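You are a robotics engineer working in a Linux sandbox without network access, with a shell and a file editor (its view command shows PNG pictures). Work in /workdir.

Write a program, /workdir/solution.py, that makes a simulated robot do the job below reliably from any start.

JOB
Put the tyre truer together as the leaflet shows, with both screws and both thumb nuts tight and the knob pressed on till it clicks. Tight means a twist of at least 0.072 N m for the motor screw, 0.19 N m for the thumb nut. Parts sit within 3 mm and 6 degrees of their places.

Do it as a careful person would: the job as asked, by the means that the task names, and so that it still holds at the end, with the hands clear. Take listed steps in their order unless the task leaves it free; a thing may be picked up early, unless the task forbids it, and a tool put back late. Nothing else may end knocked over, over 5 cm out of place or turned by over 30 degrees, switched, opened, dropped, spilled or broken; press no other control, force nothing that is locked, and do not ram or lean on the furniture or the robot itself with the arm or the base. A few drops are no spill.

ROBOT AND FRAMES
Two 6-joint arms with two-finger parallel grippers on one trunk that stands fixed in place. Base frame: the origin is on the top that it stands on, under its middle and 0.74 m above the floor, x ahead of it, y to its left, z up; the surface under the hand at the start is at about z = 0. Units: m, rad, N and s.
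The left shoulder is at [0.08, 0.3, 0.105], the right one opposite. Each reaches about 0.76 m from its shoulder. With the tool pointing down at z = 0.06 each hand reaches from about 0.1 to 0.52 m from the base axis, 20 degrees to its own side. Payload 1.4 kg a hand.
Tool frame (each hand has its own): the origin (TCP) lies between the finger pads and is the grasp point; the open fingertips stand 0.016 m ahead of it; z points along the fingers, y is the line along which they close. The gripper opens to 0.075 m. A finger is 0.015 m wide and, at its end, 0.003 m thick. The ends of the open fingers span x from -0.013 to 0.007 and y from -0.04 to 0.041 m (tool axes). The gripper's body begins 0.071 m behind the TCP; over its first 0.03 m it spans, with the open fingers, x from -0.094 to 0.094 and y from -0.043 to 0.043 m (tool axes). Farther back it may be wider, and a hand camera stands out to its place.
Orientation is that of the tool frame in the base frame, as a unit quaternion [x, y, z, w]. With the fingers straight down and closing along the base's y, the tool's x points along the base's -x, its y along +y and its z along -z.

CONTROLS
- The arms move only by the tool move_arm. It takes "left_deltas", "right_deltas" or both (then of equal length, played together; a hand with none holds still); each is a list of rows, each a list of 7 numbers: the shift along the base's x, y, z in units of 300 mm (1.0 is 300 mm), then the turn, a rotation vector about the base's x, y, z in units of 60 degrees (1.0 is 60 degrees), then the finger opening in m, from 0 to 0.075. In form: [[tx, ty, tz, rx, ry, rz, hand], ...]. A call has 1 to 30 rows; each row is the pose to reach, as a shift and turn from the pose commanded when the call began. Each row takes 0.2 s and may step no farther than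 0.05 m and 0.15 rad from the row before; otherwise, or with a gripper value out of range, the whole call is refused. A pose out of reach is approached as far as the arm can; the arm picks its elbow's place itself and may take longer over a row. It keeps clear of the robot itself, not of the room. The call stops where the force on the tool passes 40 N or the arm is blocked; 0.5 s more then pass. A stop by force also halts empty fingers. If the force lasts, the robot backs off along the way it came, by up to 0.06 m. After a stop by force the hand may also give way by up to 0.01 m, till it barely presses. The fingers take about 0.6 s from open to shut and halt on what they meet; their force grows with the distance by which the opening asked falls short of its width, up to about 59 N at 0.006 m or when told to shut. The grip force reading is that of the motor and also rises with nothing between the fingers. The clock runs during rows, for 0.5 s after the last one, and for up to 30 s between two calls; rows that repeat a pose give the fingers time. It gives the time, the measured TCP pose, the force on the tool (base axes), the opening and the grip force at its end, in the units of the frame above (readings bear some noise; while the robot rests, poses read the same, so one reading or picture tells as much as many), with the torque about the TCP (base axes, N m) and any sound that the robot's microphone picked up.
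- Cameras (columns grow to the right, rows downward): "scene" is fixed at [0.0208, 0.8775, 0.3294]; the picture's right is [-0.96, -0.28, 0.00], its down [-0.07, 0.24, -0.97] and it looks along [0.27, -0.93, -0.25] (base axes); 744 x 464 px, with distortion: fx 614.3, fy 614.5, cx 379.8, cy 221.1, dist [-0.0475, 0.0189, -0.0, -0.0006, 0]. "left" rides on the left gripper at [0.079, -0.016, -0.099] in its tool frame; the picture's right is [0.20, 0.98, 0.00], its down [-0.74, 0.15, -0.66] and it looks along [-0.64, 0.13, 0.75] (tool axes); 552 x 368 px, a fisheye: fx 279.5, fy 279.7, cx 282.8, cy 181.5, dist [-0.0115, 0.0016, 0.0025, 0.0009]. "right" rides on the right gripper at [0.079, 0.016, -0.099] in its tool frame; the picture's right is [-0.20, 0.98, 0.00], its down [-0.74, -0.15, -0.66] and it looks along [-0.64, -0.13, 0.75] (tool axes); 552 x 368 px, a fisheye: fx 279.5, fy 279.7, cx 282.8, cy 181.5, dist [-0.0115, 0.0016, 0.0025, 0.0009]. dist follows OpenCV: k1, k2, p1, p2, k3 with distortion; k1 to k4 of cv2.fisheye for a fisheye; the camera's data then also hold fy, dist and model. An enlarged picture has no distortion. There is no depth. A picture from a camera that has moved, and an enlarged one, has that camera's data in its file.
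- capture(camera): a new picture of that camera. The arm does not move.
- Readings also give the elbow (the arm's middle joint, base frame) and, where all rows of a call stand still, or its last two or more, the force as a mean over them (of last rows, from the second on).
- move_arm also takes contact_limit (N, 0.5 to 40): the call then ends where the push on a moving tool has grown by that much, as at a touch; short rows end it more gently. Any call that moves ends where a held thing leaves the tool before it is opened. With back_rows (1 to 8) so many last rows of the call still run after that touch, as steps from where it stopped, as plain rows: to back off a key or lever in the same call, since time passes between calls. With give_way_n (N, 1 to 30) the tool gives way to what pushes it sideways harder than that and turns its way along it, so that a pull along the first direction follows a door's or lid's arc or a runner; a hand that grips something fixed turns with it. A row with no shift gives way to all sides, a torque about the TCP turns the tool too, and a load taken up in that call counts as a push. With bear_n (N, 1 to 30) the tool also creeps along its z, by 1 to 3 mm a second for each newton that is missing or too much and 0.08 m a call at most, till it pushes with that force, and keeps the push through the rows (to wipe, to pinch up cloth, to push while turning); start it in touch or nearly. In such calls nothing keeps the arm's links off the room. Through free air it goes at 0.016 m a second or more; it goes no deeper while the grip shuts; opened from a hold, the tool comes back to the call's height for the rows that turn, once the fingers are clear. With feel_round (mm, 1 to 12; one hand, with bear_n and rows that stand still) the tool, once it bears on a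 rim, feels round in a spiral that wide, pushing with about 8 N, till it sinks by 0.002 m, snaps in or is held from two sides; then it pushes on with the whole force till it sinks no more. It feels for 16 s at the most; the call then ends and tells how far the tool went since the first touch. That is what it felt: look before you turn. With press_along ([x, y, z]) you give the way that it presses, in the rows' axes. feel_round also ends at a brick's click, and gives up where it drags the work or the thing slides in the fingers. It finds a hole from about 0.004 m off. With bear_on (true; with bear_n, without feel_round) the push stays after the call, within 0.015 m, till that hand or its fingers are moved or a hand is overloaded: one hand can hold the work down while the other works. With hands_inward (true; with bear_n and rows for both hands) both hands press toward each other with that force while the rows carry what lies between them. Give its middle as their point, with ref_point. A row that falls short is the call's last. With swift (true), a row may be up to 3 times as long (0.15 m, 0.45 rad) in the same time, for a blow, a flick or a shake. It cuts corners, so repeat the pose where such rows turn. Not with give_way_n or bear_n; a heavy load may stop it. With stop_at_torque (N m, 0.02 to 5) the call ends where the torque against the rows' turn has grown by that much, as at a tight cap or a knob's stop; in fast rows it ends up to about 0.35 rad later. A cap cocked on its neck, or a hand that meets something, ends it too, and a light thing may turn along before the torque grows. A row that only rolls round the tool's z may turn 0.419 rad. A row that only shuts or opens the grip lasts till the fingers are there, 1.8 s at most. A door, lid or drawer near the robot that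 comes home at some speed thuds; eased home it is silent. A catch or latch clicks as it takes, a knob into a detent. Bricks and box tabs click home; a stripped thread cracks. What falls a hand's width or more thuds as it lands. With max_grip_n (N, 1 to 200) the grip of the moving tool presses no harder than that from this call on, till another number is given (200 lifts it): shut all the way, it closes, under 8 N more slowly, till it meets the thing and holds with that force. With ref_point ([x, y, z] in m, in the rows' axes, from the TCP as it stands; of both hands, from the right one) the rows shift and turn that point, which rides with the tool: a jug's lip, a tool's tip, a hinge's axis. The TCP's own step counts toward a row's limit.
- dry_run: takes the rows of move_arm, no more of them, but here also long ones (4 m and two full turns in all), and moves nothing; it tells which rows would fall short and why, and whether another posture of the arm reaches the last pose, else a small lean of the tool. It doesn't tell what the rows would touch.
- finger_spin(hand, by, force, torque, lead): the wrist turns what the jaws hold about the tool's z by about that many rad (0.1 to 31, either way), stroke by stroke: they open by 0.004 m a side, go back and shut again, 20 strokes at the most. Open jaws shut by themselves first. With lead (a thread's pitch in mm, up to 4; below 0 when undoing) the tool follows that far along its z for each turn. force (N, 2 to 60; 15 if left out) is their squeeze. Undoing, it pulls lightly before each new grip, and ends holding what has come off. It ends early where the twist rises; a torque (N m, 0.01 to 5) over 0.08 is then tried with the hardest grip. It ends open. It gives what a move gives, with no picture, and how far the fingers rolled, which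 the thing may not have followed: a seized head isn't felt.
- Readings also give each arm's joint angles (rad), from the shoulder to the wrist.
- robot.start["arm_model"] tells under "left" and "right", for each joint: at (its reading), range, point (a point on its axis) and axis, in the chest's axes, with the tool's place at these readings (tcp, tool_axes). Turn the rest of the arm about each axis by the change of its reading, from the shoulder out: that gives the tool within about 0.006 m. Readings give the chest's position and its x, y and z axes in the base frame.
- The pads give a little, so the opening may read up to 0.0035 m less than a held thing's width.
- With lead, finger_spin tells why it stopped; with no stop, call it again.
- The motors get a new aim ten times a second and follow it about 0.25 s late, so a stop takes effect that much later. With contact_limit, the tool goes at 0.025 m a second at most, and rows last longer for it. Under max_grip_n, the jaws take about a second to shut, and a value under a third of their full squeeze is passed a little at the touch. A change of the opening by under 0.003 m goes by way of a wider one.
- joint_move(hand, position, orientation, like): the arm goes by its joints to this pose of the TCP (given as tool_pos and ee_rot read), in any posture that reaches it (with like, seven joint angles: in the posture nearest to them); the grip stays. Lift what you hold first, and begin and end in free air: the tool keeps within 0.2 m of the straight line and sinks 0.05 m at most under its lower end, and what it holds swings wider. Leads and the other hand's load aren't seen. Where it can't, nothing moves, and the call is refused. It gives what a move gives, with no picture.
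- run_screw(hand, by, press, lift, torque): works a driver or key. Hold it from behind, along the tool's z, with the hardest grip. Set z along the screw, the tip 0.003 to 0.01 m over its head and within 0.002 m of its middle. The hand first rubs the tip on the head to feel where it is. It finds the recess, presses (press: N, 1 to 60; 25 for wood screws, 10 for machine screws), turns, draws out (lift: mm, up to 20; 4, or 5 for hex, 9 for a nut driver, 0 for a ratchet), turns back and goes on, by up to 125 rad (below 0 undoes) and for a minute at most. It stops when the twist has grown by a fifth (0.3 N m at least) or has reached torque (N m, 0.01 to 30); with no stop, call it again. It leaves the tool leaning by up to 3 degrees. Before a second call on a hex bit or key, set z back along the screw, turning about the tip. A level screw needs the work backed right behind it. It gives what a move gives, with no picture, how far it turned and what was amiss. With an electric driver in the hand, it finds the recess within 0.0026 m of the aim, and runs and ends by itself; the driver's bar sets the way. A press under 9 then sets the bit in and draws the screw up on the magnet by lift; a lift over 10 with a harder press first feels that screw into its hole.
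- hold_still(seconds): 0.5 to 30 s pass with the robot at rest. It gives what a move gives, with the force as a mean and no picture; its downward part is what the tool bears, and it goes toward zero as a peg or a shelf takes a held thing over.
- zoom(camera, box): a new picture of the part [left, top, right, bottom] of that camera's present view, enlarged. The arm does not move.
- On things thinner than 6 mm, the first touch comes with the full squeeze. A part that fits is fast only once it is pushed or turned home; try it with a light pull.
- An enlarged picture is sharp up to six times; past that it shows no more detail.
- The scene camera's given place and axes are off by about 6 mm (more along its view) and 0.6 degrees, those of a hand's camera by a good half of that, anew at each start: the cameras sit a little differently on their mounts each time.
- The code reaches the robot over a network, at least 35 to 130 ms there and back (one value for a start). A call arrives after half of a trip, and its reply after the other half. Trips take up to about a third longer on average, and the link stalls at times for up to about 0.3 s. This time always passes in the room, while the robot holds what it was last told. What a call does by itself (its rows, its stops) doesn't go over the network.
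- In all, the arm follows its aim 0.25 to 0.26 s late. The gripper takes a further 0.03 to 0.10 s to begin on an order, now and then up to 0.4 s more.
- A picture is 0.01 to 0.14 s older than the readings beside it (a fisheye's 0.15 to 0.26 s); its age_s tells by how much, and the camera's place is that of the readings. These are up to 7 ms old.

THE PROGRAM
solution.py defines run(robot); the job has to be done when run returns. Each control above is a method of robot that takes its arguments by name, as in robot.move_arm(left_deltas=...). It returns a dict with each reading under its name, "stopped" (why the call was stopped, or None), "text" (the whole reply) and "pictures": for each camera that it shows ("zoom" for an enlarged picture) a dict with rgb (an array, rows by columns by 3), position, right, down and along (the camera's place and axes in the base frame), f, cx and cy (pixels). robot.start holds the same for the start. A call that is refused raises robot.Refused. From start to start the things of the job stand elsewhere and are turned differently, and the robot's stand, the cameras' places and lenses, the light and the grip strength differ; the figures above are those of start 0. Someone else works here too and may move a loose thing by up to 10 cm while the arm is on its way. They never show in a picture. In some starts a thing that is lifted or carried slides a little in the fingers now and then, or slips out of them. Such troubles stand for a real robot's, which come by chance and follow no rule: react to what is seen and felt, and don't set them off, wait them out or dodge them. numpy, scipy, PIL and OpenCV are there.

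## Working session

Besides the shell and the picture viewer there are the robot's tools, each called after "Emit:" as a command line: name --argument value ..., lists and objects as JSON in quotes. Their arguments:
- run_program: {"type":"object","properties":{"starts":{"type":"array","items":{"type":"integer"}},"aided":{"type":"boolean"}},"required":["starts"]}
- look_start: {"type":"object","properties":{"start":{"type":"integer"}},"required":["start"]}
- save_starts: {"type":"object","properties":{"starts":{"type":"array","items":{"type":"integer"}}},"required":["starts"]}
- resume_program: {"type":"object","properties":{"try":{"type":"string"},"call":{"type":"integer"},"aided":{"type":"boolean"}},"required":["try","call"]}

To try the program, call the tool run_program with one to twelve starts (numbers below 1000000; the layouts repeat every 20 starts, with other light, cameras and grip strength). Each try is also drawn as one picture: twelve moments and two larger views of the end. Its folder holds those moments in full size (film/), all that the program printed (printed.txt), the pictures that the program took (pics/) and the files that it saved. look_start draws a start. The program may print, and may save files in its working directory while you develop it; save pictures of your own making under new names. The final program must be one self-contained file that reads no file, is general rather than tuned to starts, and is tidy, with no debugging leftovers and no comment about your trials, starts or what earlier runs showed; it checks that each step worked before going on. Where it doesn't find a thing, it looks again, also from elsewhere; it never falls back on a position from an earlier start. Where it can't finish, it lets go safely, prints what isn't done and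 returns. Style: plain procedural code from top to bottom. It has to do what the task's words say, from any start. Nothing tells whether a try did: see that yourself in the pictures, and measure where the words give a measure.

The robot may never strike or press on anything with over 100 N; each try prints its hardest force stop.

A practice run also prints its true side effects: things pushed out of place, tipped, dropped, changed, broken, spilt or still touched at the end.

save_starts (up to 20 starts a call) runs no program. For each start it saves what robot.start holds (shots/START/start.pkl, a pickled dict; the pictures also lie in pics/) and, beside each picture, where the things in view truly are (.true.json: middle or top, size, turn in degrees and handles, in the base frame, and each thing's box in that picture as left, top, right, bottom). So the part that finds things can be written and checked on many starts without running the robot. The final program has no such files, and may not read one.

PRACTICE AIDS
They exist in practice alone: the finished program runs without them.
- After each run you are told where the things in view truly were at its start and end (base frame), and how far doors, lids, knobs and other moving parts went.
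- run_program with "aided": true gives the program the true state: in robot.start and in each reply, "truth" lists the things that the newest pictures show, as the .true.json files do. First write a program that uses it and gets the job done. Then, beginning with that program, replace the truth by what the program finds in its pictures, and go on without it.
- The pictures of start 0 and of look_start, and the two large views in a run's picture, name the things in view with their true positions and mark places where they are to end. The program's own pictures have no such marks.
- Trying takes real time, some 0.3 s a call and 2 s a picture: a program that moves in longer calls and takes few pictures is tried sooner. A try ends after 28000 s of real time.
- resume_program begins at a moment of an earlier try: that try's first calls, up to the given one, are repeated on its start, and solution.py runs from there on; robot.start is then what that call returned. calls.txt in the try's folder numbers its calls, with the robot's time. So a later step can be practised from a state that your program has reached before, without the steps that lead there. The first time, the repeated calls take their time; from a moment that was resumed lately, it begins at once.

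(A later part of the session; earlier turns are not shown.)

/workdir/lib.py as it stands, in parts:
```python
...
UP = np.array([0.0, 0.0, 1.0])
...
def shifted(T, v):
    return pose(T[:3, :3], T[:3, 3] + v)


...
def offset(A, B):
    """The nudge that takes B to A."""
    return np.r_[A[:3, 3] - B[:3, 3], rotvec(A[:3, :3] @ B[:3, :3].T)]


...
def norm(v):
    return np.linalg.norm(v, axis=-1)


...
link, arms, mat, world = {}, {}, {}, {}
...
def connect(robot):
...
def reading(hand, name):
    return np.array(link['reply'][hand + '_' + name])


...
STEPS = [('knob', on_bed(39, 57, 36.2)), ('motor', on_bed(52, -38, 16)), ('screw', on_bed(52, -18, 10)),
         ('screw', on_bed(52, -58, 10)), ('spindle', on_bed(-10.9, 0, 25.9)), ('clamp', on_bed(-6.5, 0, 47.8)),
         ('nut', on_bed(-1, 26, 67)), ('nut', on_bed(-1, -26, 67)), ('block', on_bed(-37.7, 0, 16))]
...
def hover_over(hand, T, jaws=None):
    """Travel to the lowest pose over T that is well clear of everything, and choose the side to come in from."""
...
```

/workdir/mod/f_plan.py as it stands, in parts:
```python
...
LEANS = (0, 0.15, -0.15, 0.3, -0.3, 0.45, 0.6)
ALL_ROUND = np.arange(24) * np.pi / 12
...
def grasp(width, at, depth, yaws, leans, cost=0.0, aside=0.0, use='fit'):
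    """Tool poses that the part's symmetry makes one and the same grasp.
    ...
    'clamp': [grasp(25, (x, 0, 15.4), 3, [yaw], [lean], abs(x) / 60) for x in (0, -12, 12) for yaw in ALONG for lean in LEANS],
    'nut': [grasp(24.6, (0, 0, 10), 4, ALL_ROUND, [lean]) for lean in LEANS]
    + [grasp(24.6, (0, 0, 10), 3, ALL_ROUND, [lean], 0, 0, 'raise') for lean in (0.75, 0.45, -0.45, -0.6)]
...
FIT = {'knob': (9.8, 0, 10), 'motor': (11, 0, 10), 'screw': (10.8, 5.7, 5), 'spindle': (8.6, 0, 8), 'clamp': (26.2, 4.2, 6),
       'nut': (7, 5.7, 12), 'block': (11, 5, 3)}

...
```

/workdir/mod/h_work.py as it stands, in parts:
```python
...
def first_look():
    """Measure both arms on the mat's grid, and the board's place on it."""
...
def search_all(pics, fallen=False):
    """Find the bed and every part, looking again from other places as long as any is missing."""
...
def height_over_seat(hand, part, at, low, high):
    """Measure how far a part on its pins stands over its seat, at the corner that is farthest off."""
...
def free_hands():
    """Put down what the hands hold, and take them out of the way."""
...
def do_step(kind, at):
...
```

```bash
cd /workdir && sed -n 436,725p solution.py
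```

```text
    return s[j] + 0.25 * np.clip((a - c) / np.minimum(a + c - 2 * b, -1e-6), -2, 2), np.where(score.max(1) > 0, b, 0)


def fit_edges(pics, model, O, spread, reaches=(2, 1.4, 1, 0.7, 0.5, 0.4), others=(), gap=MM, anchor=None):
    """Pose of a model near O from its edges, and the share of them that the pictures bear out.

    spread: how far (m, rad; outer axes) the pose may be from the anchor. reaches: search widths in mm.
    """
    anchor = O if anchor is None else anchor
    prior, share = np.diag(np.maximum(spread, 1e-7) ** -2.0), 0.0
    for stage, reach in enumerate(reaches):
        if stage % 3 == 0:
            edges = [seen_edges(pic, model, O, others, gap) for pic in pics]
        H, g, found = prior.copy(), -prior @ offset(O, anchor), []
        for pic, (P, tangent) in zip(pics, edges):
            if len(P) < 4:
                continue
            M = inv(pic['T']) @ O
            Q = apply(M, P)
            uv, normal = image_normals(pic, Q, tangent @ M[:3, :3].T)
            scale = pic['f'] / np.median(Q[:, 2])
            width = max(reach * MM * scale, 2.0)
            error, strength = find_edges(pic, uv, normal, width)
            push = np.c_[normal, -(normal * Q[:, :2]).sum(1) / Q[:, 2]] * (pic['f'] / Q[:, 2:]) @ pic['T'][:3, :3].T
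            J = np.c_[push, np.cross(P @ O[:3, :3].T, push)]
            w = np.clip((strength - 0.02) / 0.1, 0, 1) / (1 + (error / (0.35 * width)) ** 2) ** 2
            w /= 1 + (0.25 * MM * scale) ** 2
            H, g = H + J.T @ (J * w[:, None]), g + J.T @ (w * error)
            found.append((strength > 0.03) & (np.abs(error) < max(0.25 * MM * scale, 1.0)))
        if not found:
            return O, 0.0
        O, share = nudge(O, np.linalg.solve(H, g)), np.concatenate(found).sum() / max(sum(map(len, found)), 25)
    return O, share


def search_edges(pics, model, poses, others=(), gap=MM, blur=0.4):
    """Of many poses close together, the one whose outline lies best on the pictures' edges."""
    stack, score = np.array(poses), np.zeros(len(poses))
    middle = poses[np.argmin(norm(stack[:, :3, 3] - stack[:, :3, 3].mean(0)))]
    for pic in pics:
        P, tangent = seen_edges(pic, model, middle, others, gap)
        if len(P) < 4:
            continue
        M = inv(pic['T']) @ middle
        normal = image_normals(pic, apply(M, P), tangent @ M[:3, :3].T)[1]
        width = max(blur * MM * pic['f'] / np.median(apply(M, P)[:, 2]), 1.0)
        img = cv2.GaussianBlur(tone(pic), (0, 0), 0.6 * width)
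        M = inv(pic['T']) @ stack
        uv = project(pic, P @ M[:, :3, :3].transpose(0, 2, 1) + M[:, None, :3, 3])
        contrast = norm(sample(img, uv + width * normal) - sample(img, uv - width * normal))
        score += (np.sqrt(np.minimum(contrast, 0.3)) * inside(pic, uv, width + 1)).sum(1)
    return poses[int(score.argmax())]


# ---------------------------------------------------------------- the arms and where they truly are

OPEN = 0.075
FISHEYE_SIZE = (552, 368)
# Errors of one arm: joint offsets, joint sag per N m, shift and turn of its foot, shift and turn of its tool.
ARM_SPREAD = np.r_[[0.03] * 6, 0.004, 0.008, 0.02, 0.02, [0.003] * 3, [0.004] * 3, [0.002] * 3, [0.008] * 3]
MAT_SPREAD = np.array([0.025, 0.025, 0.03])
FIX_NOISE = np.diag(np.repeat([0.6 * MM, 0.002], 3) ** 2)
TIP_LINES = [((5.25, -0.05, 15.5), (-5.67, -0.2, 14.85)), ((-5.67, -0.2, 14.85), (-27.1, 0.35, -9)),
             ((6, 2.92, 14), (6, 7.09, -9)), ((5.25, 1.35, 16.5), (5.25, 2.55, 16.4))]
FINGER = [(16.5, -6, 5.5, 2.6), (-9, -27, 8, 7.1), (-50, -80, 9, 24)]


class Trouble(Exception):
    """A step that cannot be done as things stand."""


def connect(robot):
    link.update(robot=robot, reply=robot.start, heard='')
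    world.update(board=None, bed=None, fitted=[], loose=[], placed=None, released=None, failed=[], choice=None)
    mat.update(origin=None, errors=np.zeros(2 * len(ARM_SPREAD) + 3), fixes=[],
               doubt=np.diag(np.r_[ARM_SPREAD, ARM_SPREAD, MAT_SPREAD] ** 2))
    for hand in SIDE:
        pic = robot.start['pictures'][hand]
        u, _, v = np.linalg.svd(np.array([pic['right'], pic['down'], pic['along']]).T)
        arms[hand] = dict(aim=read_pose(hand), jaws=OPEN, lens=(pic['f'], pic['cx'], pic['cy']), trim=np.zeros(6),
                          mount=inv(read_pose(hand)) @ pose(u @ v, pic['position']), fixed_at=np.zeros(6),
                          lead=np.zeros(6), side=1, load=None, parked=False)


def reading(hand, name):
    return np.array(link['reply'][hand + '_' + name])


def read_pose(hand):
    return pose(Rotation.from_quat(reading(hand, 'ee_rot')).as_matrix(), reading(hand, 'tool_pos'))


def gravity_load(hand, a):
    """Torques that the arm's weight puts on the four joints that sag."""
    T, at, axis = chain(hand, a)
    masses = [(1.5, (at[1] + at[2]) / 2), (1.0, (at[2] + at[3]) / 2), (0.4, at[3]), (1.0, 0.6 * at[4] + 0.4 * T[:3, 3])]
    return np.array([sum(9.8 * m * (axis[j, 1] * (p - at[j])[0] - axis[j, 0] * (p - at[j])[1]) for m, p in masses[j - 1:])
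                     for j in (1, 2, 3, 4)])


def arm_errors(hand):
    """One arm's share of the estimated errors: its joints', the pose of its foot and that of its tool."""
    e, m = mat['errors'][(hand == 'right') * len(ARM_SPREAD):], mat['errors'][-3:]
    foot = pose(rz(m[2]), [m[0], m[1], 0]) @ shifted(swung(np.eye(4), shoulder(hand), e[13:16]), e[10:13])
    return e[:6], e[6:10], foot, nudge(np.eye(4), e[16:22])


def true_pose(hand, a):
    """Where the tool is at the read angles a, and how that pose depends on the errors."""
    (bias, sag, foot, tool), load = arm_errors(hand), gravity_load(hand, a)
    T, at, axis = chain(hand, a + bias + np.r_[0, sag * load, 0])
    T, at, axis = foot @ T @ tool, apply(foot, at), axis @ foot[:3, :3].T
    joints = np.vstack([np.cross(axis, T[:3, 3] - at).T, axis.T])
    whole = np.eye(6)
    whole[:3, 3:] = np.cross(np.eye(3), T[:3, 3] - shoulder(hand)).T
    J, first = np.zeros((6, len(mat['errors']))), (hand == 'right') * len(ARM_SPREAD)
    J[:, first:first + len(ARM_SPREAD)] = np.c_[joints, joints[:, 1:5] * load, whole, np.kron(np.eye(2), T[:3, :3])]
    J[:, -3:] = np.c_[np.eye(6)[:, :2], np.r_[np.cross(UP, T[:3, 3]), UP]]
    return T, J


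def angles_for(hand, T):
    """Read joint angles at which the tool truly has the pose T, or None."""
    bias, sag, foot, tool = arm_errors(hand)
    a = ik(hand, inv(foot) @ T @ inv(tool))
    return None if a is None else a - bias - np.r_[0, sag * gravity_load(hand, a - bias), 0]


def spare(hand, T):
    """How far the joint nearest to its limit is from it at the pose T, as it reads and as it truly stands."""
    read = angles_for(hand, T)
    if read is None:
        return -1.0
    bent = fk(hand, read + arm_errors(hand)[0])
    true = ik(hand, shifted(bent, 0.7 * (fk(hand, read) - bent)[:3, 3]))
    return -1.0 if true is None else min(np.minimum(a - JOINT_LOW, JOINT_HIGH - a).min() for a in (read, true))


def read_angles(hand):
    a = ik(hand, read_pose(hand))
    if a is None:
        q, s = reading(hand, 'joint angles'), SIDE[hand]
        a = np.array([-s * q[0], q[1], q[3] - np.pi / 2, q[4] - np.pi / 2, s * (q[5] - np.pi / 2), s * q[6]])
    return a


def tool_pose(hand):
    """Best estimate of the tool's true pose; near the last fix, that fix decides."""
    a, arm = read_angles(hand), arms[hand]
    near = np.exp(-(norm(a - arm['fixed_at']) / 0.4) ** 2)
    return nudge(true_pose(hand, a)[0], near * arm['trim'])


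CELLS = [GRID * np.array([i, j, 0, 0, 0, 0]) for i in (0, -1, 1) for j in (0, -1, 1)]


def solve_errors():
    """Fit the arms' errors to all fixes."""
    A = np.diag(np.r_[ARM_SPREAD, ARM_SPREAD, MAT_SPREAD] ** -2)
    g = -A @ mat['errors']
    for taken in mat['fixes']:
        expected, J = true_pose(taken['hand'], taken['angles'])
        r = offset(taken['camera'] @ inv(arms[taken['hand']]['mount']), expected)
        A, g = A + J.T @ taken['weight'] @ J, g + r @ taken['weight'] @ J
    mat['doubt'] = np.linalg.inv(A)
    mat['errors'] = mat['errors'] + mat['doubt'] @ g


def learn(hand, T, H):
    """Take in a measured tool pose, whose place is known only to whole cells of the grid."""
    a, noise = read_angles(hand), np.linalg.inv(H) + FIX_NOISE
    expected, J = true_pose(hand, a)
    r = offset(T, expected) + np.array(CELLS)
    misfit = (r @ np.linalg.inv(J @ mat['doubt'] @ J.T + noise) * r).sum(1)
    if misfit.min() > 300:
        return False
    T = nudge(T, CELLS[misfit.argmin()])
    if all(taken['hand'] != hand or norm(taken['angles'] - a) > 0.2 for taken in mat['fixes']):
        mat['fixes'].append(dict(hand=hand, angles=a, camera=T @ arms[hand]['mount'], weight=np.linalg.inv(noise)))
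        solve_errors()
        solve_errors()
    residue = offset(T, true_pose(hand, a)[0])
    arms[hand].update(trim=np.linalg.solve(H + np.linalg.inv(4 * FIX_NOISE), H @ residue), fixed_at=a)
    return True


def finger_solids(gap):
    return [hull([(x, s * (y + gap / MM / 2), z) for z, x0, x1, thick in FINGER[i:i + 2] for x in (x0, x1) for y in (0, thick)])
            for s in (-1, 1) for i in (0, 1)]


def place_picture(pic, hand):
    mount = arms[hand]['mount']
    pic.update(hand=hand, T=tool_pose(hand) @ mount, fingers=finger_solids(max(reading(hand, 'finger_gap'), 0) + MM))
    return pic


def zoom(hand, centre, half):
    """An enlarged picture; centre and half width are slopes from the camera's axis."""
    f, cx, cy = arms[hand]['lens']
    rim = np.array(centre) + half * np.array([[-1, 0], [1, 0], [0, -1], [0, 1]])
    r = np.maximum(norm(rim), 1e-6)[:, None]
    px = rim / r * np.arctan(r) * f + [cx, cy]
    size = FISHEYE_SIZE
    low, high = np.clip(px.min(0), 0, np.array(size) - 40), np.clip(px.max(0), 40, size)
    reply = link['robot'].zoom(camera=hand, box=[float(v) for v in (*low, *high)])
    return place_picture(dict(reply['pictures']['zoom']), hand)


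def look_at(hand, p, radius):
    c = apply(inv(tool_pose(hand) @ arms[hand]['mount']), p)
    return zoom(hand, c[:2] / c[2], max(radius / c[2], 0.165))


def fix(hand):
    """A wide picture, with the camera's pose measured on the mat's grid where enough of that shows."""
    pic = zoom(hand, (0, -0.05), 0.8)
    found = fit_grid(pic, pic['T'], np.zeros(2) if mat['origin'] is None else mat['origin'])
    pic['fixed'] = False
    if found:
        T, H = found
        if mat['origin'] is None:
            mat['origin'] = pic['T'][:2, 3] - T[:2, 3]
            T = shifted(T, np.r_[mat['origin'], 0])
        tool, lever = T @ inv(arms[hand]['mount']), np.eye(6)
        lever[:3, 3:] = np.cross(np.eye(3), T[:3, 3] - tool[:3, 3]).T
        pic['fixed'] = learn(hand, tool, lever.T @ H @ lever + np.eye(6))
    return place_picture(pic, hand)


def fingertip_offset(hand):
    """How far the open fingertips are, in the hand's own picture, from where its mount puts them."""
    mount = arms[hand]['mount']
    tip = apply(inv(mount), [0, 0, 0.008])
    pic = dict(zoom(hand, tip[:2] / tip[2], 0.42), T=mount, fingers=[])
    model = [line(*[(x, s * (y + OPEN / MM / 2), z) for x, y, z in ends]) for s in (-1, 1) for ends in TIP_LINES]
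    steps = np.arange(-10.5, 10.6, 0.75) * MM
    tries = [pose(p=mount[:3, :3] @ [x, y, z]) for x in steps for y in steps for z in steps[::2]]
    O = search_edges([pic], model, tries)
    O, _ = fit_edges([pic], model, O, [0.005] * 3 + [0] * 3, (0.8, 0.6, 0.4, 0.3), gap=0.5 * MM)
    return O[:3, 3]


def play(hand, aims, jaws=None, **options):
    """Run through commanded poses, one a row; False if that was cut short."""
    arm = arms[hand]
    arm.update(jaws=arm['jaws'] if jaws is None else float(np.clip(jaws, 0, OPEN)), parked=False)
    for first in range(0, len(aims), 30):
        part = aims[first:first + 30]
        rows = [[*map(float, offset(T, arm['aim']) / np.repeat([0.3, np.pi / 3], 3)), arm['jaws']] for T in part]
        reply = link['robot'].move_arm(**{hand + '_deltas': rows}, **options)
        link.update(reply=reply, heard=link['heard'] + str(reply.get('heard') or ''))
        arm['aim'] = part[-1]
        if reply['stopped'] or any('out of reach' in key for key in reply):
            arm['aim'] = read_pose(hand)
            return False
    return True


def between(A, B, step=0.045, angle=0.14):
    """Poses after A, up to B, along a straight line."""
    d = offset(B, A)
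    n = int(max(norm(d[:3]) / step, norm(d[3:]) / angle)) + 1
    return [nudge(A, d * i / n) for i in range(1, n + 1)]


def within_reach(hand, T):
    """A commanded pose, tipped outward if the wrist or the elbow could not take it as it is."""
    for lean in np.arange(0, 0.3, 0.01):
        tipped = swung(T, T[:3, 3], -lean * sideways(hand, T))
        a = ik(hand, tipped)
        if a is not None and a[2] > JOINT_LOW[2] - 0.05 and a[3] < JOINT_HIGH[3]:
            return tipped
    return T


def glide(hand, stops, jaws=None, step=0.045, **options):
    """Run in straight lines through commanded poses."""
    stops = [arms[hand]['aim'], *[within_reach(hand, T) for T in stops]]
    return play(hand, [T for A, B in zip(stops, stops[1:]) for T in between(A, B, step)], jaws, **options)


def command(hand, T):
    """The command that stands for a true pose, with the lead that the arm has been found to need here."""
    a = angles_for(hand, T)
    if a is None:
        raise Trouble('a pose is out of reach')
    return nudge(fk(hand, a), arms[hand]['lead'])
```

```bash
cd /workdir && sed -n 1286,1430p solution.py
```

```text
# ---------------------------------------------------------------- getting about

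def raised(hand, T, z):
    """T lifted to the height z and tipped outward as little as the arm needs."""
    tries = (pose(turn(-lean * sideways(hand, T)) @ T[:3, :3], [*T[:2, 3], z]) for lean in np.arange(0, 1.2, 0.03))
    best = (-np.inf, T)
    for lifted in tries:
        best = max(best, (spare(hand, lifted), lifted), key=lambda b: b[0])
        if best[0] > 0.03:
            break
    if best[0] < -0.03:
        raise Trouble('a pose is out of reach')
    return best[1]


def column(hand, T, z):
    """Poses straight up from T to the height z."""
    n = int(max(z - T[2, 3], 0) / 0.015 + 0.9)
    return [T] + [raised(hand, T, T[2, 3] + (z - T[2, 3]) * (i + 1) / n) for i in range(n)]


def past_shoulder(hand, T):
    """T moved outward as far as it takes for the hand's camera to pass its own shoulder."""
    camera = (T @ arms[hand]['mount'])[:3, 3]
    return shifted(T, outward(hand, T) * max(0.125 - norm((camera - shoulder(hand))[:2]), 0))


def bulk(hand, jaws):
    """Points on the hand and on what it holds, in the tool's axes."""
    load = arms[hand]['load']
    if load:
        return hand_points(load['width']) + [apply(load['held'], shell(MODEL[load['part']['kind']]))]
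    return hand_points(jaws)


def surroundings(hand):
    load = arms[hand]['load']
    return obstacles(scene(load['part'] if load else None))


def travel(hand, B, jaws=None, least=0.0):
    """Go up as far as the things on the way ask for, across by the joints, and down to the true pose B."""
    arm, A = arms[hand], tool_pose(hand)
    clouds, near = bulk(hand, max(arm['jaws'], jaws or 0)), surroundings(hand)
    if norm((A - B)[:2, 3]) > 0.04:
        least = max(least, 0.06 + max(T[2, 3] - apply(T, np.vstack(clouds))[:, 2].min() for T in (A, B)))
    for z in [*np.arange(max(min(A[2, 3], B[2, 3]), least), 0.18, 0.015), 0.18]:
        rise, fall = column(hand, A, z), column(hand, B, z)[::-1]
        a, b = read_angles(hand) if len(rise) == 1 else angles_for(hand, rise[-1]), angles_for(hand, fall[0])
        n = int(max(np.abs(b - a).max() / 0.1, norm(offset(rise[-1], fall[0])[:3]) / 0.035)) + 1
        across = [true_pose(hand, c)[0] for c in np.linspace(a, b, n + 1)[1:-1]]
        across = [past_shoulder(hand, T if T[2, 3] > z else raised(hand, T, z)) for T in across]
        if all(min(clearance(clouds, T, near, 0.015)) > 0.014 for T in [rise[-1], *across, fall[0]]):
            break
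    arm['lead'] = np.zeros(6)
    first = [command(hand, T) for T in rise[1:]]
    if jaws is not None and first and not arm['load']:
        glide(hand, first)
        first = []
    done = glide(hand, first + [command(hand, T) for T in across + fall + fall[-1:]], jaws)
    check_load(hand)
    if not done:
        raise Trouble('the arm was stopped on its way')


def holds(hand, width):
    return -0.004 < reading(hand, 'finger_gap') - width < 0.003


def check_load(hand):
    """Make sure that the fingers still hold what they took."""
    load, gap = arms[hand]['load'], float(reading(hand, 'finger_gap'))
    if load and not holds(hand, load['width']):
        arms[hand]['load'] = dict(load, width=gap + MM) if gap > 0.002 else None
        raise Trouble(f"the {load['part']['kind']} slipped in the fingers")


def leaning(hand, x, y, z, yaw):
    """The most upright pose at a place, mirrored for the right hand and kept over the board."""
    y = min(y, 0.46 if world['board'] is None else 0.41 + world['board'][1, 3] * SIDE[hand])
    return raised(hand, hand_pose([x, y * SIDE[hand], z], yaw * SIDE[hand]), z)


def park(hand):
    if not arms[hand]['parked']:
        travel(hand, leaning(hand, 0.25, 0.42, 0.17, 0.5))
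        arms[hand]['parked'] = True


def use(hand):
    park('left' if hand == 'right' else 'right')


def hover_over(hand, T, jaws=None):
    """Travel to the lowest pose over T that is well clear of everything, and choose the side to come in from."""
    use(hand)
    clouds, near = bulk(hand, jaws), surroundings(hand)
    lift = next(h for h in np.arange(0.012, 0.2, 0.004)
                if h > 0.07 or min(clearance(clouds, shifted(T, UP * h), near, 0.01)) > 0.009)
    aside = 0.004 * sideways(hand, T)
    arms[hand]['side'] = max((1, -1), key=lambda s: clearance(clouds, shifted(T, s * aside + UP * 0.012), near)[0])
    above = raised(hand, T, T[2, 3] + lift)
    travel(hand, above, jaws)
    return above


def come_down(hand, T, lift):
    """Come down to a true pose, always from the same side, so that the joints' play is taken up alike each time."""
    goal, now, s = command(hand, T), arms[hand]['aim'], arms[hand]['side']
    top, sidestep = shifted(goal, UP * lift), s * np.r_[0.005 * sideways(hand, T), 0, 0, 0.03]
    if now[2, 3] < top[2, 3]:
        up = [shifted(now, UP * (top[2, 3] - now[2, 3]))] * 2
    else:
        up = [pose(top[:3, :3], np.r_[top[:2, 3], now[2, 3]])]
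    heights = [*np.arange(lift, 0.011, -0.004), *np.arange(min(lift, 0.01), 0.0005, -0.002), 0, 0]
    stops = up + [nudge(top, sidestep * u) for u in (1, 1, 0.5)] + [shifted(goal, UP * z) for z in heights]
    done = glide(hand, stops, step=0.02)
    check_load(hand)
    return done


def correct(hand, T, gain):
    """Learn from how far the tool has come to rest from T."""
    arm, error = arms[hand], offset(T, tool_pose(hand))
    limit = np.repeat([0.009, 0.05], 3)
    arm['lead'] = np.clip(arm['lead'] + gain * error, -limit, limit)
    return error


def line_up(hand, T, lift=0.008):
    arrived = come_down(hand, T, lift)
    fix(hand)
    correct(hand, T, 0.85 * arrived)


# ---------------------------------------------------------------- looking for things

COUNT = {'motor': 1, 'block': 1, 'spindle': 1, 'clamp': 1, 'knob': 1, 'nut': 2, 'screw': 2}
# Where the left hand looks from (x, y, yaw); the right hand's are mirrored.
VIEWS = [(0.33, 0.24, -0.5), (0.44, 0.26, -0.1), (0.37, 0.35, 1.25), (0.36, 0.49, 1.3), (0.25, 0.4, 1.35), (0.28, 0.26, -1.38),
         (0.24, 0.24, -1.8), (0.24, 0.12, -1.63), (0.22, 0.02, -2.45), (0.34, 0.02, -1.7), (0.42, 0.08, -0.61)]
SURE = 0.56


def tour(hand, views, z, measure_tips=False):
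```

```bash
cd /workdir && cat runs/051_start148/printed.txt | head -40; cat runs/051_start133/printed.txt | head -30; ls runs/051_start148 runs/051_start148/pics | tail -8; history | tail; sed -n 1,3p runs/051_start148/calls.txt | cut -c1-400; wc -l runs/051_start148/calls.txt
```

```text
The screw is tight at about 0.20 N m.
The screw is tight at about 0.17 N m.
Setback with the spindle: the spindle is not where it was.
The nut is tight at about 0.43 N m.
Setback with the nut: the nut is not on its pins.
Setback with the nut: the nut is not on its pins.
Setback with the nut: a nut was not found.
Setback with the nut: a nut was not found.
Setback with the nut: a nut was not found.
Setback with the nut: a nut was not found.
Not done: nut, block (a nut was not found).
The screw is tight at about 0.18 N m.
The screw is tight at about 0.17 N m.
The nut is tight at about 0.26 N m.
Setback with the nut: the nut has met something on its way in.
The nut is tight at about 0.32 N m.
993_zoom.json
993_zoom.png
995_zoom.json
995_zoom.png
997_zoom.json
997_zoom.png
999_zoom.json
999_zoom.png
1 1.4 s move_arm
2 2.9 s move_arm
3 5.0 s move_arm
1452 runs/051_start148/calls.txt
```

View /workdir/tmp/a.png

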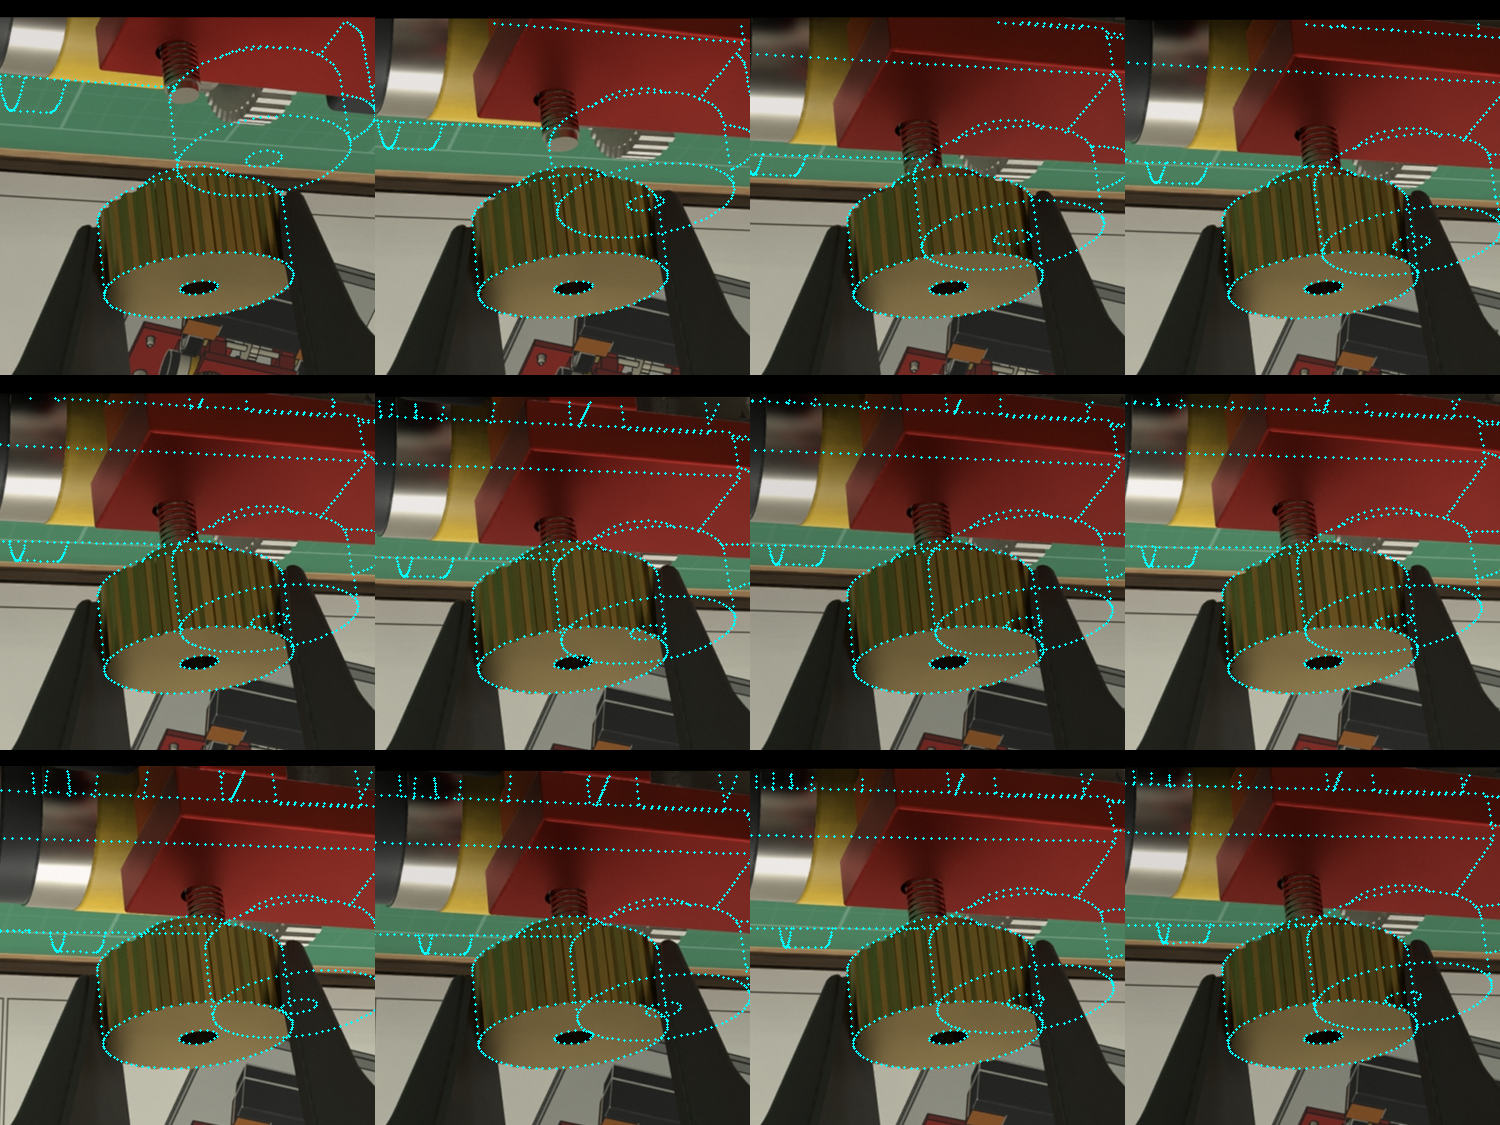

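```bash
cd /workdir && sed -n '/^def put_in/,/^def find_on_pins/p' mod/h_work.py; ls runs/042_start75; grep -n "" runs/042_start75/log.txt | sed -n '/nut/,$p' | cut -c1-200 | head -70
```

```text
def put_in(hand, at):
    """Bring the held part on to its pins, or into its hole, and push it down to where it is let go."""
    arm = arms[hand]
    load, kind = arm['load'], arm['load']['part']['kind']
    mouth, release, slack = np.array(FIT[kind]) * MM
    dip = min(0.006, mouth - release + 0.002)

    def tool_at(height):
        return shifted(world['bed'] @ at, UP * height) @ inv(load['held'])

    above = hover_over(hand, tool_at(mouth))
    link['heard'] = ''
    study(hand, load)
    if above[2, 3] > tool_at(mouth + 0.02)[2, 3]:
        line_up(hand, raised(hand, tool_at(mouth), above[2, 3] - 0.008))
    for _ in range(2):
        line_up(hand, tool_at(mouth + 0.005))
    study(hand, load)
    bed, usual = world['bed'], arm['lead'].copy()
    for attempt in range(24):
        seek = 0.0004 * np.sqrt(max(attempt - 3, 0)) * rz(2.4 * attempt)[:, 0]
        come_down(hand, shifted(tool_at(mouth - dip), seek), dip + 0.007)
        O, pic = study(hand, load)
        rim = shifted(world['bed'] @ at, UP * mouth)
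        say('    try', attempt, offset(O, rim) * 1e3, 'F', reading(hand, 'force'))  # dev
        if O[2, 3] < rim[2, 3] - min(0.002, 0.6 * (mouth - release)):
            break
        if norm(offset(world['bed'], bed)[:3]) > 0.003 or O[2, 3] > rim[2, 3] + 0.008:
            raise Trouble(f'the {kind} has met something on its way in')
        if O[2, 3] > rim[2, 3] + 0.001 and attempt % 3 == 0:
            arm['lead'][2] = max(arm['lead'][2] - 0.002, -0.006)
        elif O[2, 3] > rim[2, 3] + 0.001:
            ray = O[:3, 3] - pic['T'][:3, 3]
            O = shifted(O, ray * (rim[2, 3] - O[2, 3]) / ray[2])
            load['held'] = load['anchor'] = inv(tool_pose(hand)) @ O
        arm['lead'] += offset(shifted(rim, seek), O) * [0.7, 0.7, 0, 0.5, 0.5, 0.5]
        arm['lead'][:2] = np.clip(arm['lead'][:2], usual[:2] - 0.006, usual[:2] + 0.006)
    else:
        raise Trouble(f'the {kind} would not go in')
    for press in (0.002, 0.005, 0.009, 0.014):
        goal = arm['aim'].copy()
        goal[2, 3] = command(hand, tool_at(release - press))[2, 3]
        glide(hand, [goal, goal], step=0.003)
        check_load(hand)
        O, _ = study(hand, load)
        height = (O - world['bed'] @ at)[2, 3]
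        say('    pushed', press, height * 1e3, 'F', reading(hand, 'force'))  # dev
        if clicked() if kind == 'knob' else height < release + 0.001 or kind in STROKE:
            break
    glide(hand, [shifted(arm['aim'], UP * (press - 0.002))] * 2)
    let_go(hand, slack)


def find_on_pins(pic, kind, at, low, high):
calls.txt
film.png
log.txt
printed.txt
solution.py
step1.pkl
step2.pkl
step3.pkl
step4.pkl
step5.pkl
step6.pkl
step7.pkl
step8.pkl
step9.pkl
survey.pkl
40:166 found nut 0.84 (array([ 462.15, -283.1 ,    6.  ]), 0, 0)
41:169 found nut 0.83 (array([ 339.14, -161.29,    6.  ]), 0, 0)
42:174 found screw 0.85 (array([ 237.95, -198.66,    6.  ]), 0, 0)
43:178 found screw 0.77 (array([222.32, 241.71,   6.  ]), 0, 0)
44:184 CHECKPOINT survey call 59 t 91.8 pic 22 cpu 20.77
45:187 PLAN knob left 0 stage False t 91.8
46:190   travel left z 0.08 to [493.42 218.86  43.5 ] t 97.0
47:195     look knob [-0.38  0.14  0.   -0.   -0.    0.  ] 0.87 True
48:198     line up [ -0.57  -3.35  -3.08   2.13  -0.58 -10.8 ]
49:204     look knob [ 0.29  0.42  0.   -0.   -0.    0.  ] 0.87 True
50:204     at grasp [0.39 0.05 1.07 2.75 1.17 1.64]
51:206   gripped knob 20.6 55.0
52:210       in hand [ 0.31  0.28 -0.31 -7.93 -1.38 -0.  ] 0.82
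53:214   travel left z 0.1 to [414.52  30.    83.72] t 109.0
54:219       in hand [ 0.04 -0.05 -0.02  0.93 -0.05  0.  ] 0.79
55:219       bed [-0.25  0.03  3.44] 0.77
56:225     line up [-1.67 -1.27 -1.34 -1.48  0.48 -6.04]
57:231     line up [ 0.04 -1.12  1.89 -2.94 -2.37 -4.62]
58:235       in hand [ 0.06 -0.05 -0.07  1.58 -0.72  0.  ] 0.81
59:236       bed [-0.14  0.08 -2.31] 0.76
60:243       in hand [ 0.07 -0.04 -0.11  0.32 -0.55  0.  ] 0.81
61:243       bed [ 0.16 -0.    0.65] 0.75
62:243     try 0 [-0.15 -0.39 -3.92 -1.73 -1.52 -2.86] F [-2.4  1.2  0.7]
63:249       in hand [ 0.01 -0.06  0.01 -0.11  0.05 -0.  ] 0.84
64:249       bed [ 0.16 -0.14 -2.52] 0.71
65:249     pushed 0.0 1.2 F [ 2.4 -2.2  2.6]
66:251 HEARD snap
67:259       in hand [ 0.03 -0.04 -0.02  0.76 -0.09  0.  ] 0.82
68:260       bed [-0.17  0.15  0.49] 0.7
69:260     pushed 0.01 0.21 F [ 0.9 -1.1  1.8]
70:265   travel left z 0.09 to [414.16  30.08  83.7 ] t 127.6
71:270       bed [-0.06 -0.05 -1.26] 0.75
72:271     over seat [-0.14 -0.05  0.54 -1.33 -0.71  0.01] 0.88
73:271 CHECKPOINT step1 call 96 t 129.1 pic 31 cpu 23.86
74:272 PLAN motor left 3 stage [256.39  58.64   6.  ] t 129.1
75:280   travel left z 0.09 to [285.59 298.56  73.46] t 136.9
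76:287     look motor [ 0.28 -0.05  0.   -0.    0.    1.22] 0.9 True
77:291     line up [-0.24 -0.51 -2.67 -1.71  1.57  0.98]
78:299     look motor [-0.19 -0.03  0.    0.    0.    1.48] 0.86 True
79:299     at grasp [ 0.13  0.46 -0.84 -1.6   4.58  3.94]
80:301   gripped motor 52.5 55.2
81:307       in hand [ 0.11  0.18 -0.5   3.52 -2.83 -4.99] 0.87
82:316   travel left z 0.1 to [221.89  55.36  53.56] t 153.3
83:322       in hand [ 0.07  0.02 -0.06 -0.39 -1.02 -0.1 ] 0.89
84:327     line up [ 0.79 -1.14  0.21 -0.12 -4.89 -3.51]
85:332     set down [ 0.16  0.83 -0.59 -2.56  1.74  0.54] [ 0.5 -1.4  1.4]
86:334 PLAN motor right 1 stage False t 162.0
87:338   travel left z 0.09 to [250.   382.72 170.  ] t 166.6
88:341   travel right z 0.08 to [222.58  55.33  73.79] t 171.0
89:347     look motor [ 0.37  0.07  0.16 -0.09 -0.94  2.39] 0.89 True
90:350     line up [ 1.5  -1.46 -2.2  -6.06  2.26 -4.72]
91:357     look motor [-0.11  0.06 -0.01 -0.96  0.87 -0.66] 0.9 True
92:357     at grasp [ 0.25  1.42  0.61  0.42  1.35 -1.63]
93:365     look motor [-0.03 -0.11  0.02  0.26 -0.38  0.83] 0.87 True
94:365     at grasp [ 0.27 -1.99 -0.49  4.02 -0.98 -0.12]
95:372     look motor [ 0.24  0.12 -0.11 -0.5   0.83  0.76] 0.82 True
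96:372     at grasp [-0.28 -0.52 -0.93 -0.7   3.14  0.54]
97:374   gripped motor 52.5 54.9
98:379       in hand [ 0.19  0.25 -0.27 -1.6  -2.09 -0.29] 0.82
99:383   travel right z 0.14 to [397.05 -50.51 101.22] t 192.8
100:388       in hand [-0.33 -0.19  0.02  0.32 -9.29  3.79] 0.81
101:388       bed [0.13 0.05 2.11] 0.74
102:393     line up [-0.57  2.81  1.86  9.47 -6.56  7.19]
103:399     line up [ 0.45  0.49  4.2   1.47 -6.83  2.8 ]
104:404     line up [-0.05 -0.8  -1.71 -2.14  3.13  2.59]
105:408       in hand [-0.37 -0.18  0.17  0.45 -8.26  2.79] 0.82
106:408       bed [0.05 0.04 0.49] 0.73
107:417       in hand [-0.2  -0.14  0.24  0.44 -2.86  1.84] 0.78
108:417       bed [ 0.   -0.12  0.39] 0.7
109:417     try 0 [ 0.65 -0.31 -4.28  0.77  4.68  5.66] F [ 0.8  0.7 -0.3]
```

```bash
cd /workdir && cat > tmp/tries.py <<'EOF'
import glob,re,sys,numpy as np
kind=sys.argv[1]
rows=[]
for f in sorted(glob.glob('/workdir/runs/0[34]*/log.txt')):
    r=int(f.split('/')[-2][:3])
    if r<33 or r==37: continue
    cur=None; seq=[]
    for l in open(f):
        m=re.search(r'PLAN (\w+) (\w+) (\d+)',l)
        if m:
            if seq: rows.append((f.split('/')[-2],cur,seq))
            cur=(m[1],m[2],int(m[3])); seq=[]
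        if cur and cur[0]==kind:
            m=re.search(r'try (\d+) \[([^\]]*)\]',l)
            if m: seq.append(('t',np.array(m[2].split(),float)[:3]))
            m=re.search(r'pushed \S+ (\S+)',l)
            if m: seq.append(('p',float(m[1])))
            m=re.search(r'over seat \[([^\]]*)\]',l)
            if m and seq and seq[-1][0]=='p': seq.append(('s',np.array(m[1].split(),float)[:3]))
            if 'TROUBLE' in l and seq and seq[-1][0]!='s': seq.append(('X',l.strip()[:80]))
    if seq: rows.append((f.split('/')[-2],cur,seq))
acc=[]
for run,cur,seq in rows:
    ts=[s[1] for s in seq if s[0]=='t']
    if not ts: continue
    if any(s[0]=='p' for s in seq): acc.append([*ts[-1],[s[1] for s in seq if s[0]=='p'][-1],next((s[1][2] for s in seq if s[0]=='s'),np.nan),cur[2]])
    if len(ts)>1 or any(s[0]=='X' for s in seq):
        print(run,cur[1:],' '.join(('(%.1f %.1f %.1f)'%tuple(s[1]) if s[0]=='t' else 'p%.1f'%s[1] if s[0]=='p' else 's%.1f'%s[1][2] if s[0]=='s' else s[1]) for s in seq))
acc=np.array(acc); np.set_printoptions(precision=2,suppress=True,linewidth=180)
print(len(acc)); lat=np.hypot(acc[:,0],acc[:,1])
for n,v in (('lat',lat),('z',acc[:,2]),('pushed',acc[:,3]),('seat',acc[:,4])): print(n,np.nanpercentile(v,[0,5,25,50,75,95,100]))
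print(np.unique(acc[:,5],return_counts=True))
EOF
python tmp/tries.py nut
```

```text
033_start20 ('right', 3) (-0.4 0.3 1.1) (0.8 -0.1 1.2) (-0.5 0.0 -2.2) p4.8 s4.7
033_start22 ('right', 2) (0.1 1.0 -0.7) (-0.9 -0.3 1.7) (1.6 -0.1 0.9) (0.2 0.3 -1.7) p5.5 s5.2
033_start26 ('right', 2) (0.7 -1.1 1.1) (-1.4 1.5 1.0) (-0.0 0.7 -1.3) p5.7 s4.1
033_start26 ('right', 2) (-3.2 0.8 12.7) (-1.9 0.3 12.7) (9.0 1.6 0.5) (2.7 1.2 1.0) (1.6 0.4 1.1) (-2.5 1.6 -0.1) (1.1 -1.3 0.1) (-1.1 0.9 0.0) (-0.1 1.3 0.7) (0.1 -0.2 1.1) (0.0 0.6 0.5) (-0.1 1.5 0.3) (-0.8 -2.6 0.3) (-0.0 0.9 -0.3) (-0.3 0.5 -0.5) (0.1 0.9 -0.0) (-0.1 1.1 0.3) (-0.9 -0.5 0.4) (1.8 -4.2 0.6) (-0.4 0.0 0.7) (-0.2 -2.7 0.8) (1.6 1.3 0.1) (-0.3 5.0 -0.1) (-0.3 0.7 -0.2) 2539 TROUBLE the nut would not go in
033_start30 ('right', 2) (0.5 2.3 1.2) (-0.1 0.8 -1.1) p5.9 s6.5
033_start31 ('left', 0) (0.2 -0.2 -0.7) (0.0 0.1 -1.1) p5.7 s5.2
036_start32 ('right', 2) (-0.7 1.3 0.7) (0.2 -0.3 -1.2) p5.7 s4.9
036_start38 ('right', 2) (2.2 1.7 0.7) (-2.3 -1.6 0.6) (0.2 0.3 -1.9) p5.2 s5.1
036_start39 ('right', 2) (0.5 -0.2 -0.8) (0.6 -0.2 -0.7) (0.9 -0.2 -0.6) (-0.9 0.3 1.6) (0.6 -0.3 -0.6) (0.5 -0.6 -0.6) (-0.7 0.8 1.6) (0.6 -0.2 -0.7) (0.6 -0.2 -0.7) (0.7 -0.2 -0.5) (-1.2 -0.6 1.5) (0.3 -0.0 -1.7) p5.2 s5.7
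036_start45 ('right', 2) (0.6 2.7 1.0) (-0.0 -2.3 1.0) (0.1 0.4 -1.8) p5.2 s4.8
036_start46 ('right', 0) (0.2 1.3 -0.5) (0.3 -0.2 1.8) (0.0 0.5 -0.2) (2.5 2.5 0.1) (-2.1 -2.3 0.5) (0.6 -0.1 -2.2) p4.9 s5.2
038_start25 ('left', 0) (0.2 -0.3 1.4) (-0.4 -0.1 -1.6) p5.4 s5.1
038_start25 ('right', 2) (-0.5 0.6 0.2) (1.4 -0.0 1.5) (-0.7 1.6 2.0) (-0.3 -0.5 -2.0) p5.0 s5.0
039_start48 ('right', 4) (0.2 0.3 -0.3) (0.1 0.3 -0.4) (0.2 0.3 -0.4) (2.2 1.8 1.9) (-2.8 -1.7 1.9) (0.0 -0.2 -1.6) p5.4 s4.6
039_start49 ('right', 0) (-1.0 -0.4 0.7) (0.4 0.7 -1.4) p5.5 s5.8
039_start50 ('right', 2) (1.5 2.7 2.5) (-1.6 -1.4 2.4) (-0.3 0.3 -1.9) p5.1 s5.9
039_start51 ('left', 0) (0.2 -0.1 -0.7) (0.2 -0.2 -1.6) p5.3 s5.7
040_start55 ('right', 3) (0.2 0.8 2.3) (-0.7 0.4 -2.2) p4.8 s4.7
040_start58 ('left', 3) (1.5 0.6 0.1) (0.4 -0.3 0.8) (0.0 -0.5 0.5) (-0.4 0.4 -2.1) p5.0 s5.5
040_start63 ('right', 2) (2.0 2.0 0.9) (-1.8 -0.9 1.0) (-0.0 -0.0 2.6) (0.8 0.4 -0.5) (-0.3 -2.4 -1.8) p5.4 s5.2
040_start64 ('right', 0) (-1.1 -0.5 0.5) (0.6 0.6 -1.5) p5.6 s5.7
040_start66 ('right', 2) (1.3 -1.4 1.6) (0.0 1.0 -0.5) (1.3 -1.6 1.6) (-1.3 2.4 0.6) (-0.1 0.5 -1.9) p5.4 s5.1
040_start77 ('right', 2) (0.1 0.8 -0.6) (0.2 0.8 -0.6) (-0.2 -2.2 1.5) (0.9 0.9 1.2) (0.1 0.4 -1.6) p5.5 s5.3
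041_start68 ('right', 4) (2.5 2.4 2.1) (-1.4 -1.4 1.8) (-0.1 0.3 -1.3) p5.5 s5.0
041_start70 ('left', 0) (0.3 0.6 -0.5) (-2.6 -1.6 0.3) (0.1 0.3 -1.7) p5.4 s5.6
041_start71 ('right', 3) (2.3 0.2 -0.1) (-0.1 -0.1 -1.6) p4.7 s4.8
041_start84 ('right', 0) (0.6 -0.9 0.5) (0.5 0.8 -1.3) p5.6 s5.8
041_start84 ('right', 0) (0.2 0.5 -0.1) (-1.3 -0.7 0.4) (0.6 0.6 -1.5) p5.5 s5.7
041_start97 ('right', 2) (0.5 -0.8 -0.6) (1.0 -0.8 -0.3) (-0.9 1.6 1.7) (0.3 -0.5 -1.4) p5.6 s5.2
042_start103 ('right', 4) (-0.6 0.9 1.7) (0.2 -0.1 -1.9) p4.9 s4.7
042_start107 ('right', 3) (1.3 -0.9 -0.5) (0.4 1.1 -2.8) p4.2 s5.7
042_start107 ('right', 2) (-0.1 0.9 -0.3) (-0.0 0.6 -1.1) p5.8 s4.7
042_start137 ('left', 2) (-0.7 -0.8 1.3) (0.4 0.5 -0.9) p6.2 s5.1
042_start75 ('right', 2) (3.2 2.7 0.9) (-3.8 0.6 1.0) (1.8 1.4 0.9) (-3.4 -1.9 1.0) (0.1 0.5 -1.4) p5.5 s5.0
042_start78 ('left', 3) (1.5 0.0 0.4) (-0.4 0.5 -2.0) p5.0 s5.8
136
lat [0.08 0.2  0.39 0.56 0.67 0.9  2.39]
z [-2.9  -2.19 -1.91 -1.63 -1.34 -1.1  -0.79]
pushed [4.17 4.82 5.08 5.38 5.58 5.91 6.26]
seat [4.06 4.65 4.96 5.26 5.54 5.83 6.49]
(array([0., 1., 2., 3., 4., 6.]), array([46, 27, 38, 13,  9,  3]))
```

```bash
cd /workdir && cat tmp/ed.py; cat > tmp/e52.py <<'EOF'
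from ed import sub
import re
def rep(path, old, new):
    s = open(path).read(); assert s.count(old) == 1, (path, old, s.count(old)); open(path, 'w').write(s.replace(old, new))
H = '/workdir/mod/h_work.py'
rep(H, "    dip = min(0.006, mouth - release + 0.002)\n", "    dip, sunk = min(0.006, mouth - release + 0.002), min(0.002, 0.55 * (mouth - release))\n")
rep(H, """        rim = shifted(world['bed'] @ at, UP * mouth)
""", """        rim, ray = shifted(world['bed'] @ at, UP * mouth), O[:3, 3] - pic['T'][:3, 3]
        # A nut sinks so little that its height alone proves nothing: it must also be seen in line with its stud.
        aside = norm(np.cross(ray / norm(ray), (O - shifted(rim, UP * (release - mouth)))[:3, 3])) if kind == 'nut' else 0
""")
rep(H, "offset(O, rim) * 1e3, 'F', reading(hand, 'force'))  # dev", "offset(O, rim) * 1e3, 'aside', aside * 1e3, 'ray', ray / norm(ray), 'F', reading(hand, 'force'))  # dev")
rep(H, "        if O[2, 3] < rim[2, 3] - min(0.002, 0.6 * (mouth - release)):\n", "        if O[2, 3] < rim[2, 3] - sunk and aside < 0.0012:\n")
rep(H, "        if O[2, 3] > rim[2, 3] + 0.001 and attempt % 3 == 0:\n", "        if O[2, 3] > rim[2, 3] + sunk / 2 and attempt % 3 == 0:\n")
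rep(H, """        elif O[2, 3] > rim[2, 3] + 0.001:
            ray = O[:3, 3] - pic['T'][:3, 3]
""", """        elif O[2, 3] > rim[2, 3] + sunk / 2:
""")
F = '/workdir/mod/f_plan.py'
rep(F, "'nut': (7, 5.7, 12)", "'nut': (7.5, 5.3, 12)")
rep(F, "'nut': [grasp(24.6, (0, 0, 10), 4, ALL_ROUND, [lean]) for lean in LEANS]", "'nut': [grasp(24.6, (0, 0, 10), 4, ALL_ROUND, [lean], 2 * max(lean - 0.2, 0)) for lean in LEANS]")
EOF
cd tmp && python e52.py && cd .. && diff -r mod mod_v9; cat > exp/r4.py <<'EOF'
def main(robot):
    global tighten
    connect(robot)
    search_all(first_look())
    def tighten(part, at):
        hover_over(part['hand'], shifted(world['bed'] @ at @ part['grasp'], UP * 0.006), 0.04)
        height_over_seat(part['hand'], part, at, -0.002, 0.01)
        return True
    real = missing
    for kind, at in [STEPS[1], *STEPS[4:8]]:
        do_step(kind, at)
    free_hands()
EOF
sed -n '/^def missing/,/^def search_all/p' mod/*.py; grep -n "FIT\[" mod/*.py | cut -c1-170
```

```text
import glob
def sub(a,b):
    hits=[f for f in glob.glob('/workdir/mod/*.py') if a in open(f).read()]
    assert len(hits)==1 and open(hits[0]).read().count(a)==1,(hits,a)
    s=open(hits[0]).read(); open(hits[0],'w').write(s.replace(a,b))
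diff -r mod/f_plan.py mod_v9/f_plan.py
44c44
<     'nut': [grasp(24.6, (0, 0, 10), 4, ALL_ROUND, [lean], 2 * max(lean - 0.2, 0)) for lean in LEANS]
---
>     'nut': [grasp(24.6, (0, 0, 10), 4, ALL_ROUND, [lean]) for lean in LEANS]
53c53
<        'nut': (7.5, 5.3, 12), 'block': (11, 5, 3)}
---
>        'nut': (7, 5.7, 12), 'block': (11, 5, 3)}
diff -r mod/h_work.py mod_v9/h_work.py
247c247
<     dip, sunk = min(0.006, mouth - release + 0.002), min(0.002, 0.55 * (mouth - release))
---
>     dip = min(0.006, mouth - release + 0.002)
265,269c265,267
<         rim, ray = shifted(world['bed'] @ at, UP * mouth), O[:3, 3] - pic['T'][:3, 3]
<         # A nut sinks so little that its height alone proves nothing: it must also be seen in line with its stud.
<         aside = norm(np.cross(ray / norm(ray), (O - shifted(rim, UP * (release - mouth)))[:3, 3])) if kind == 'nut' else 0
<         say('    try', attempt, offset(O, rim) * 1e3, 'aside', aside * 1e3, 'ray', ray / norm(ray), 'F', reading(hand, 'force'))  # dev
<         if O[2, 3] < rim[2, 3] - sunk and aside < 0.0012:
---
>         rim = shifted(world['bed'] @ at, UP * mouth)
>         say('    try', attempt, offset(O, rim) * 1e3, 'F', reading(hand, 'force'))  # dev
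>         if O[2, 3] < rim[2, 3] - min(0.002, 0.6 * (mouth - release)):
273c271
<         if O[2, 3] > rim[2, 3] + sunk / 2 and attempt % 3 == 0:
---
>         if O[2, 3] > rim[2, 3] + 0.001 and attempt % 3 == 0:
275c273,274
<         elif O[2, 3] > rim[2, 3] + sunk / 2:
---
>         elif O[2, 3] > rim[2, 3] + 0.001:
>             ray = O[:3, 3] - pic['T'][:3, 3]
def missing(kind):
    return COUNT[kind] - sum(part['kind'] == kind for part in world['loose']) - sum(k == kind for k, _ in world['fitted'])


def search_all(pics, fallen=False):
mod/f_plan.py:176:    (mouth, release, slack), fallen = np.array(FIT[kind]) * MM, tilt(O) > 0.3
mod/f_plan.py:201:    headroom, step, best = UP * (lift + FIT[kind][1]) * MM, np.pi / 24, (0, None)
mod/h_work.py:246:    mouth, release, slack = np.array(FIT[kind]) * MM
mod/h_work.py:366:    (opening, lift), height = np.array(STROKE[kind][2:4]) * MM, FIT[kind][1] * MM
mod/h_work.py:380:    height = height_over_seat(hand, part, at, -0.002, FIT[kind][0] * MM + 0.002)
mod/h_work.py:467:    hover_over(hand, shifted(world['bed'] @ at @ part['grasp'], UP * FIT[kind][1] * MM), arms[hand]['jaws'])
mod/h_work.py:468:    height = height_over_seat(hand, part, at, -0.002, FIT[kind][0] * MM + 0.002)
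```

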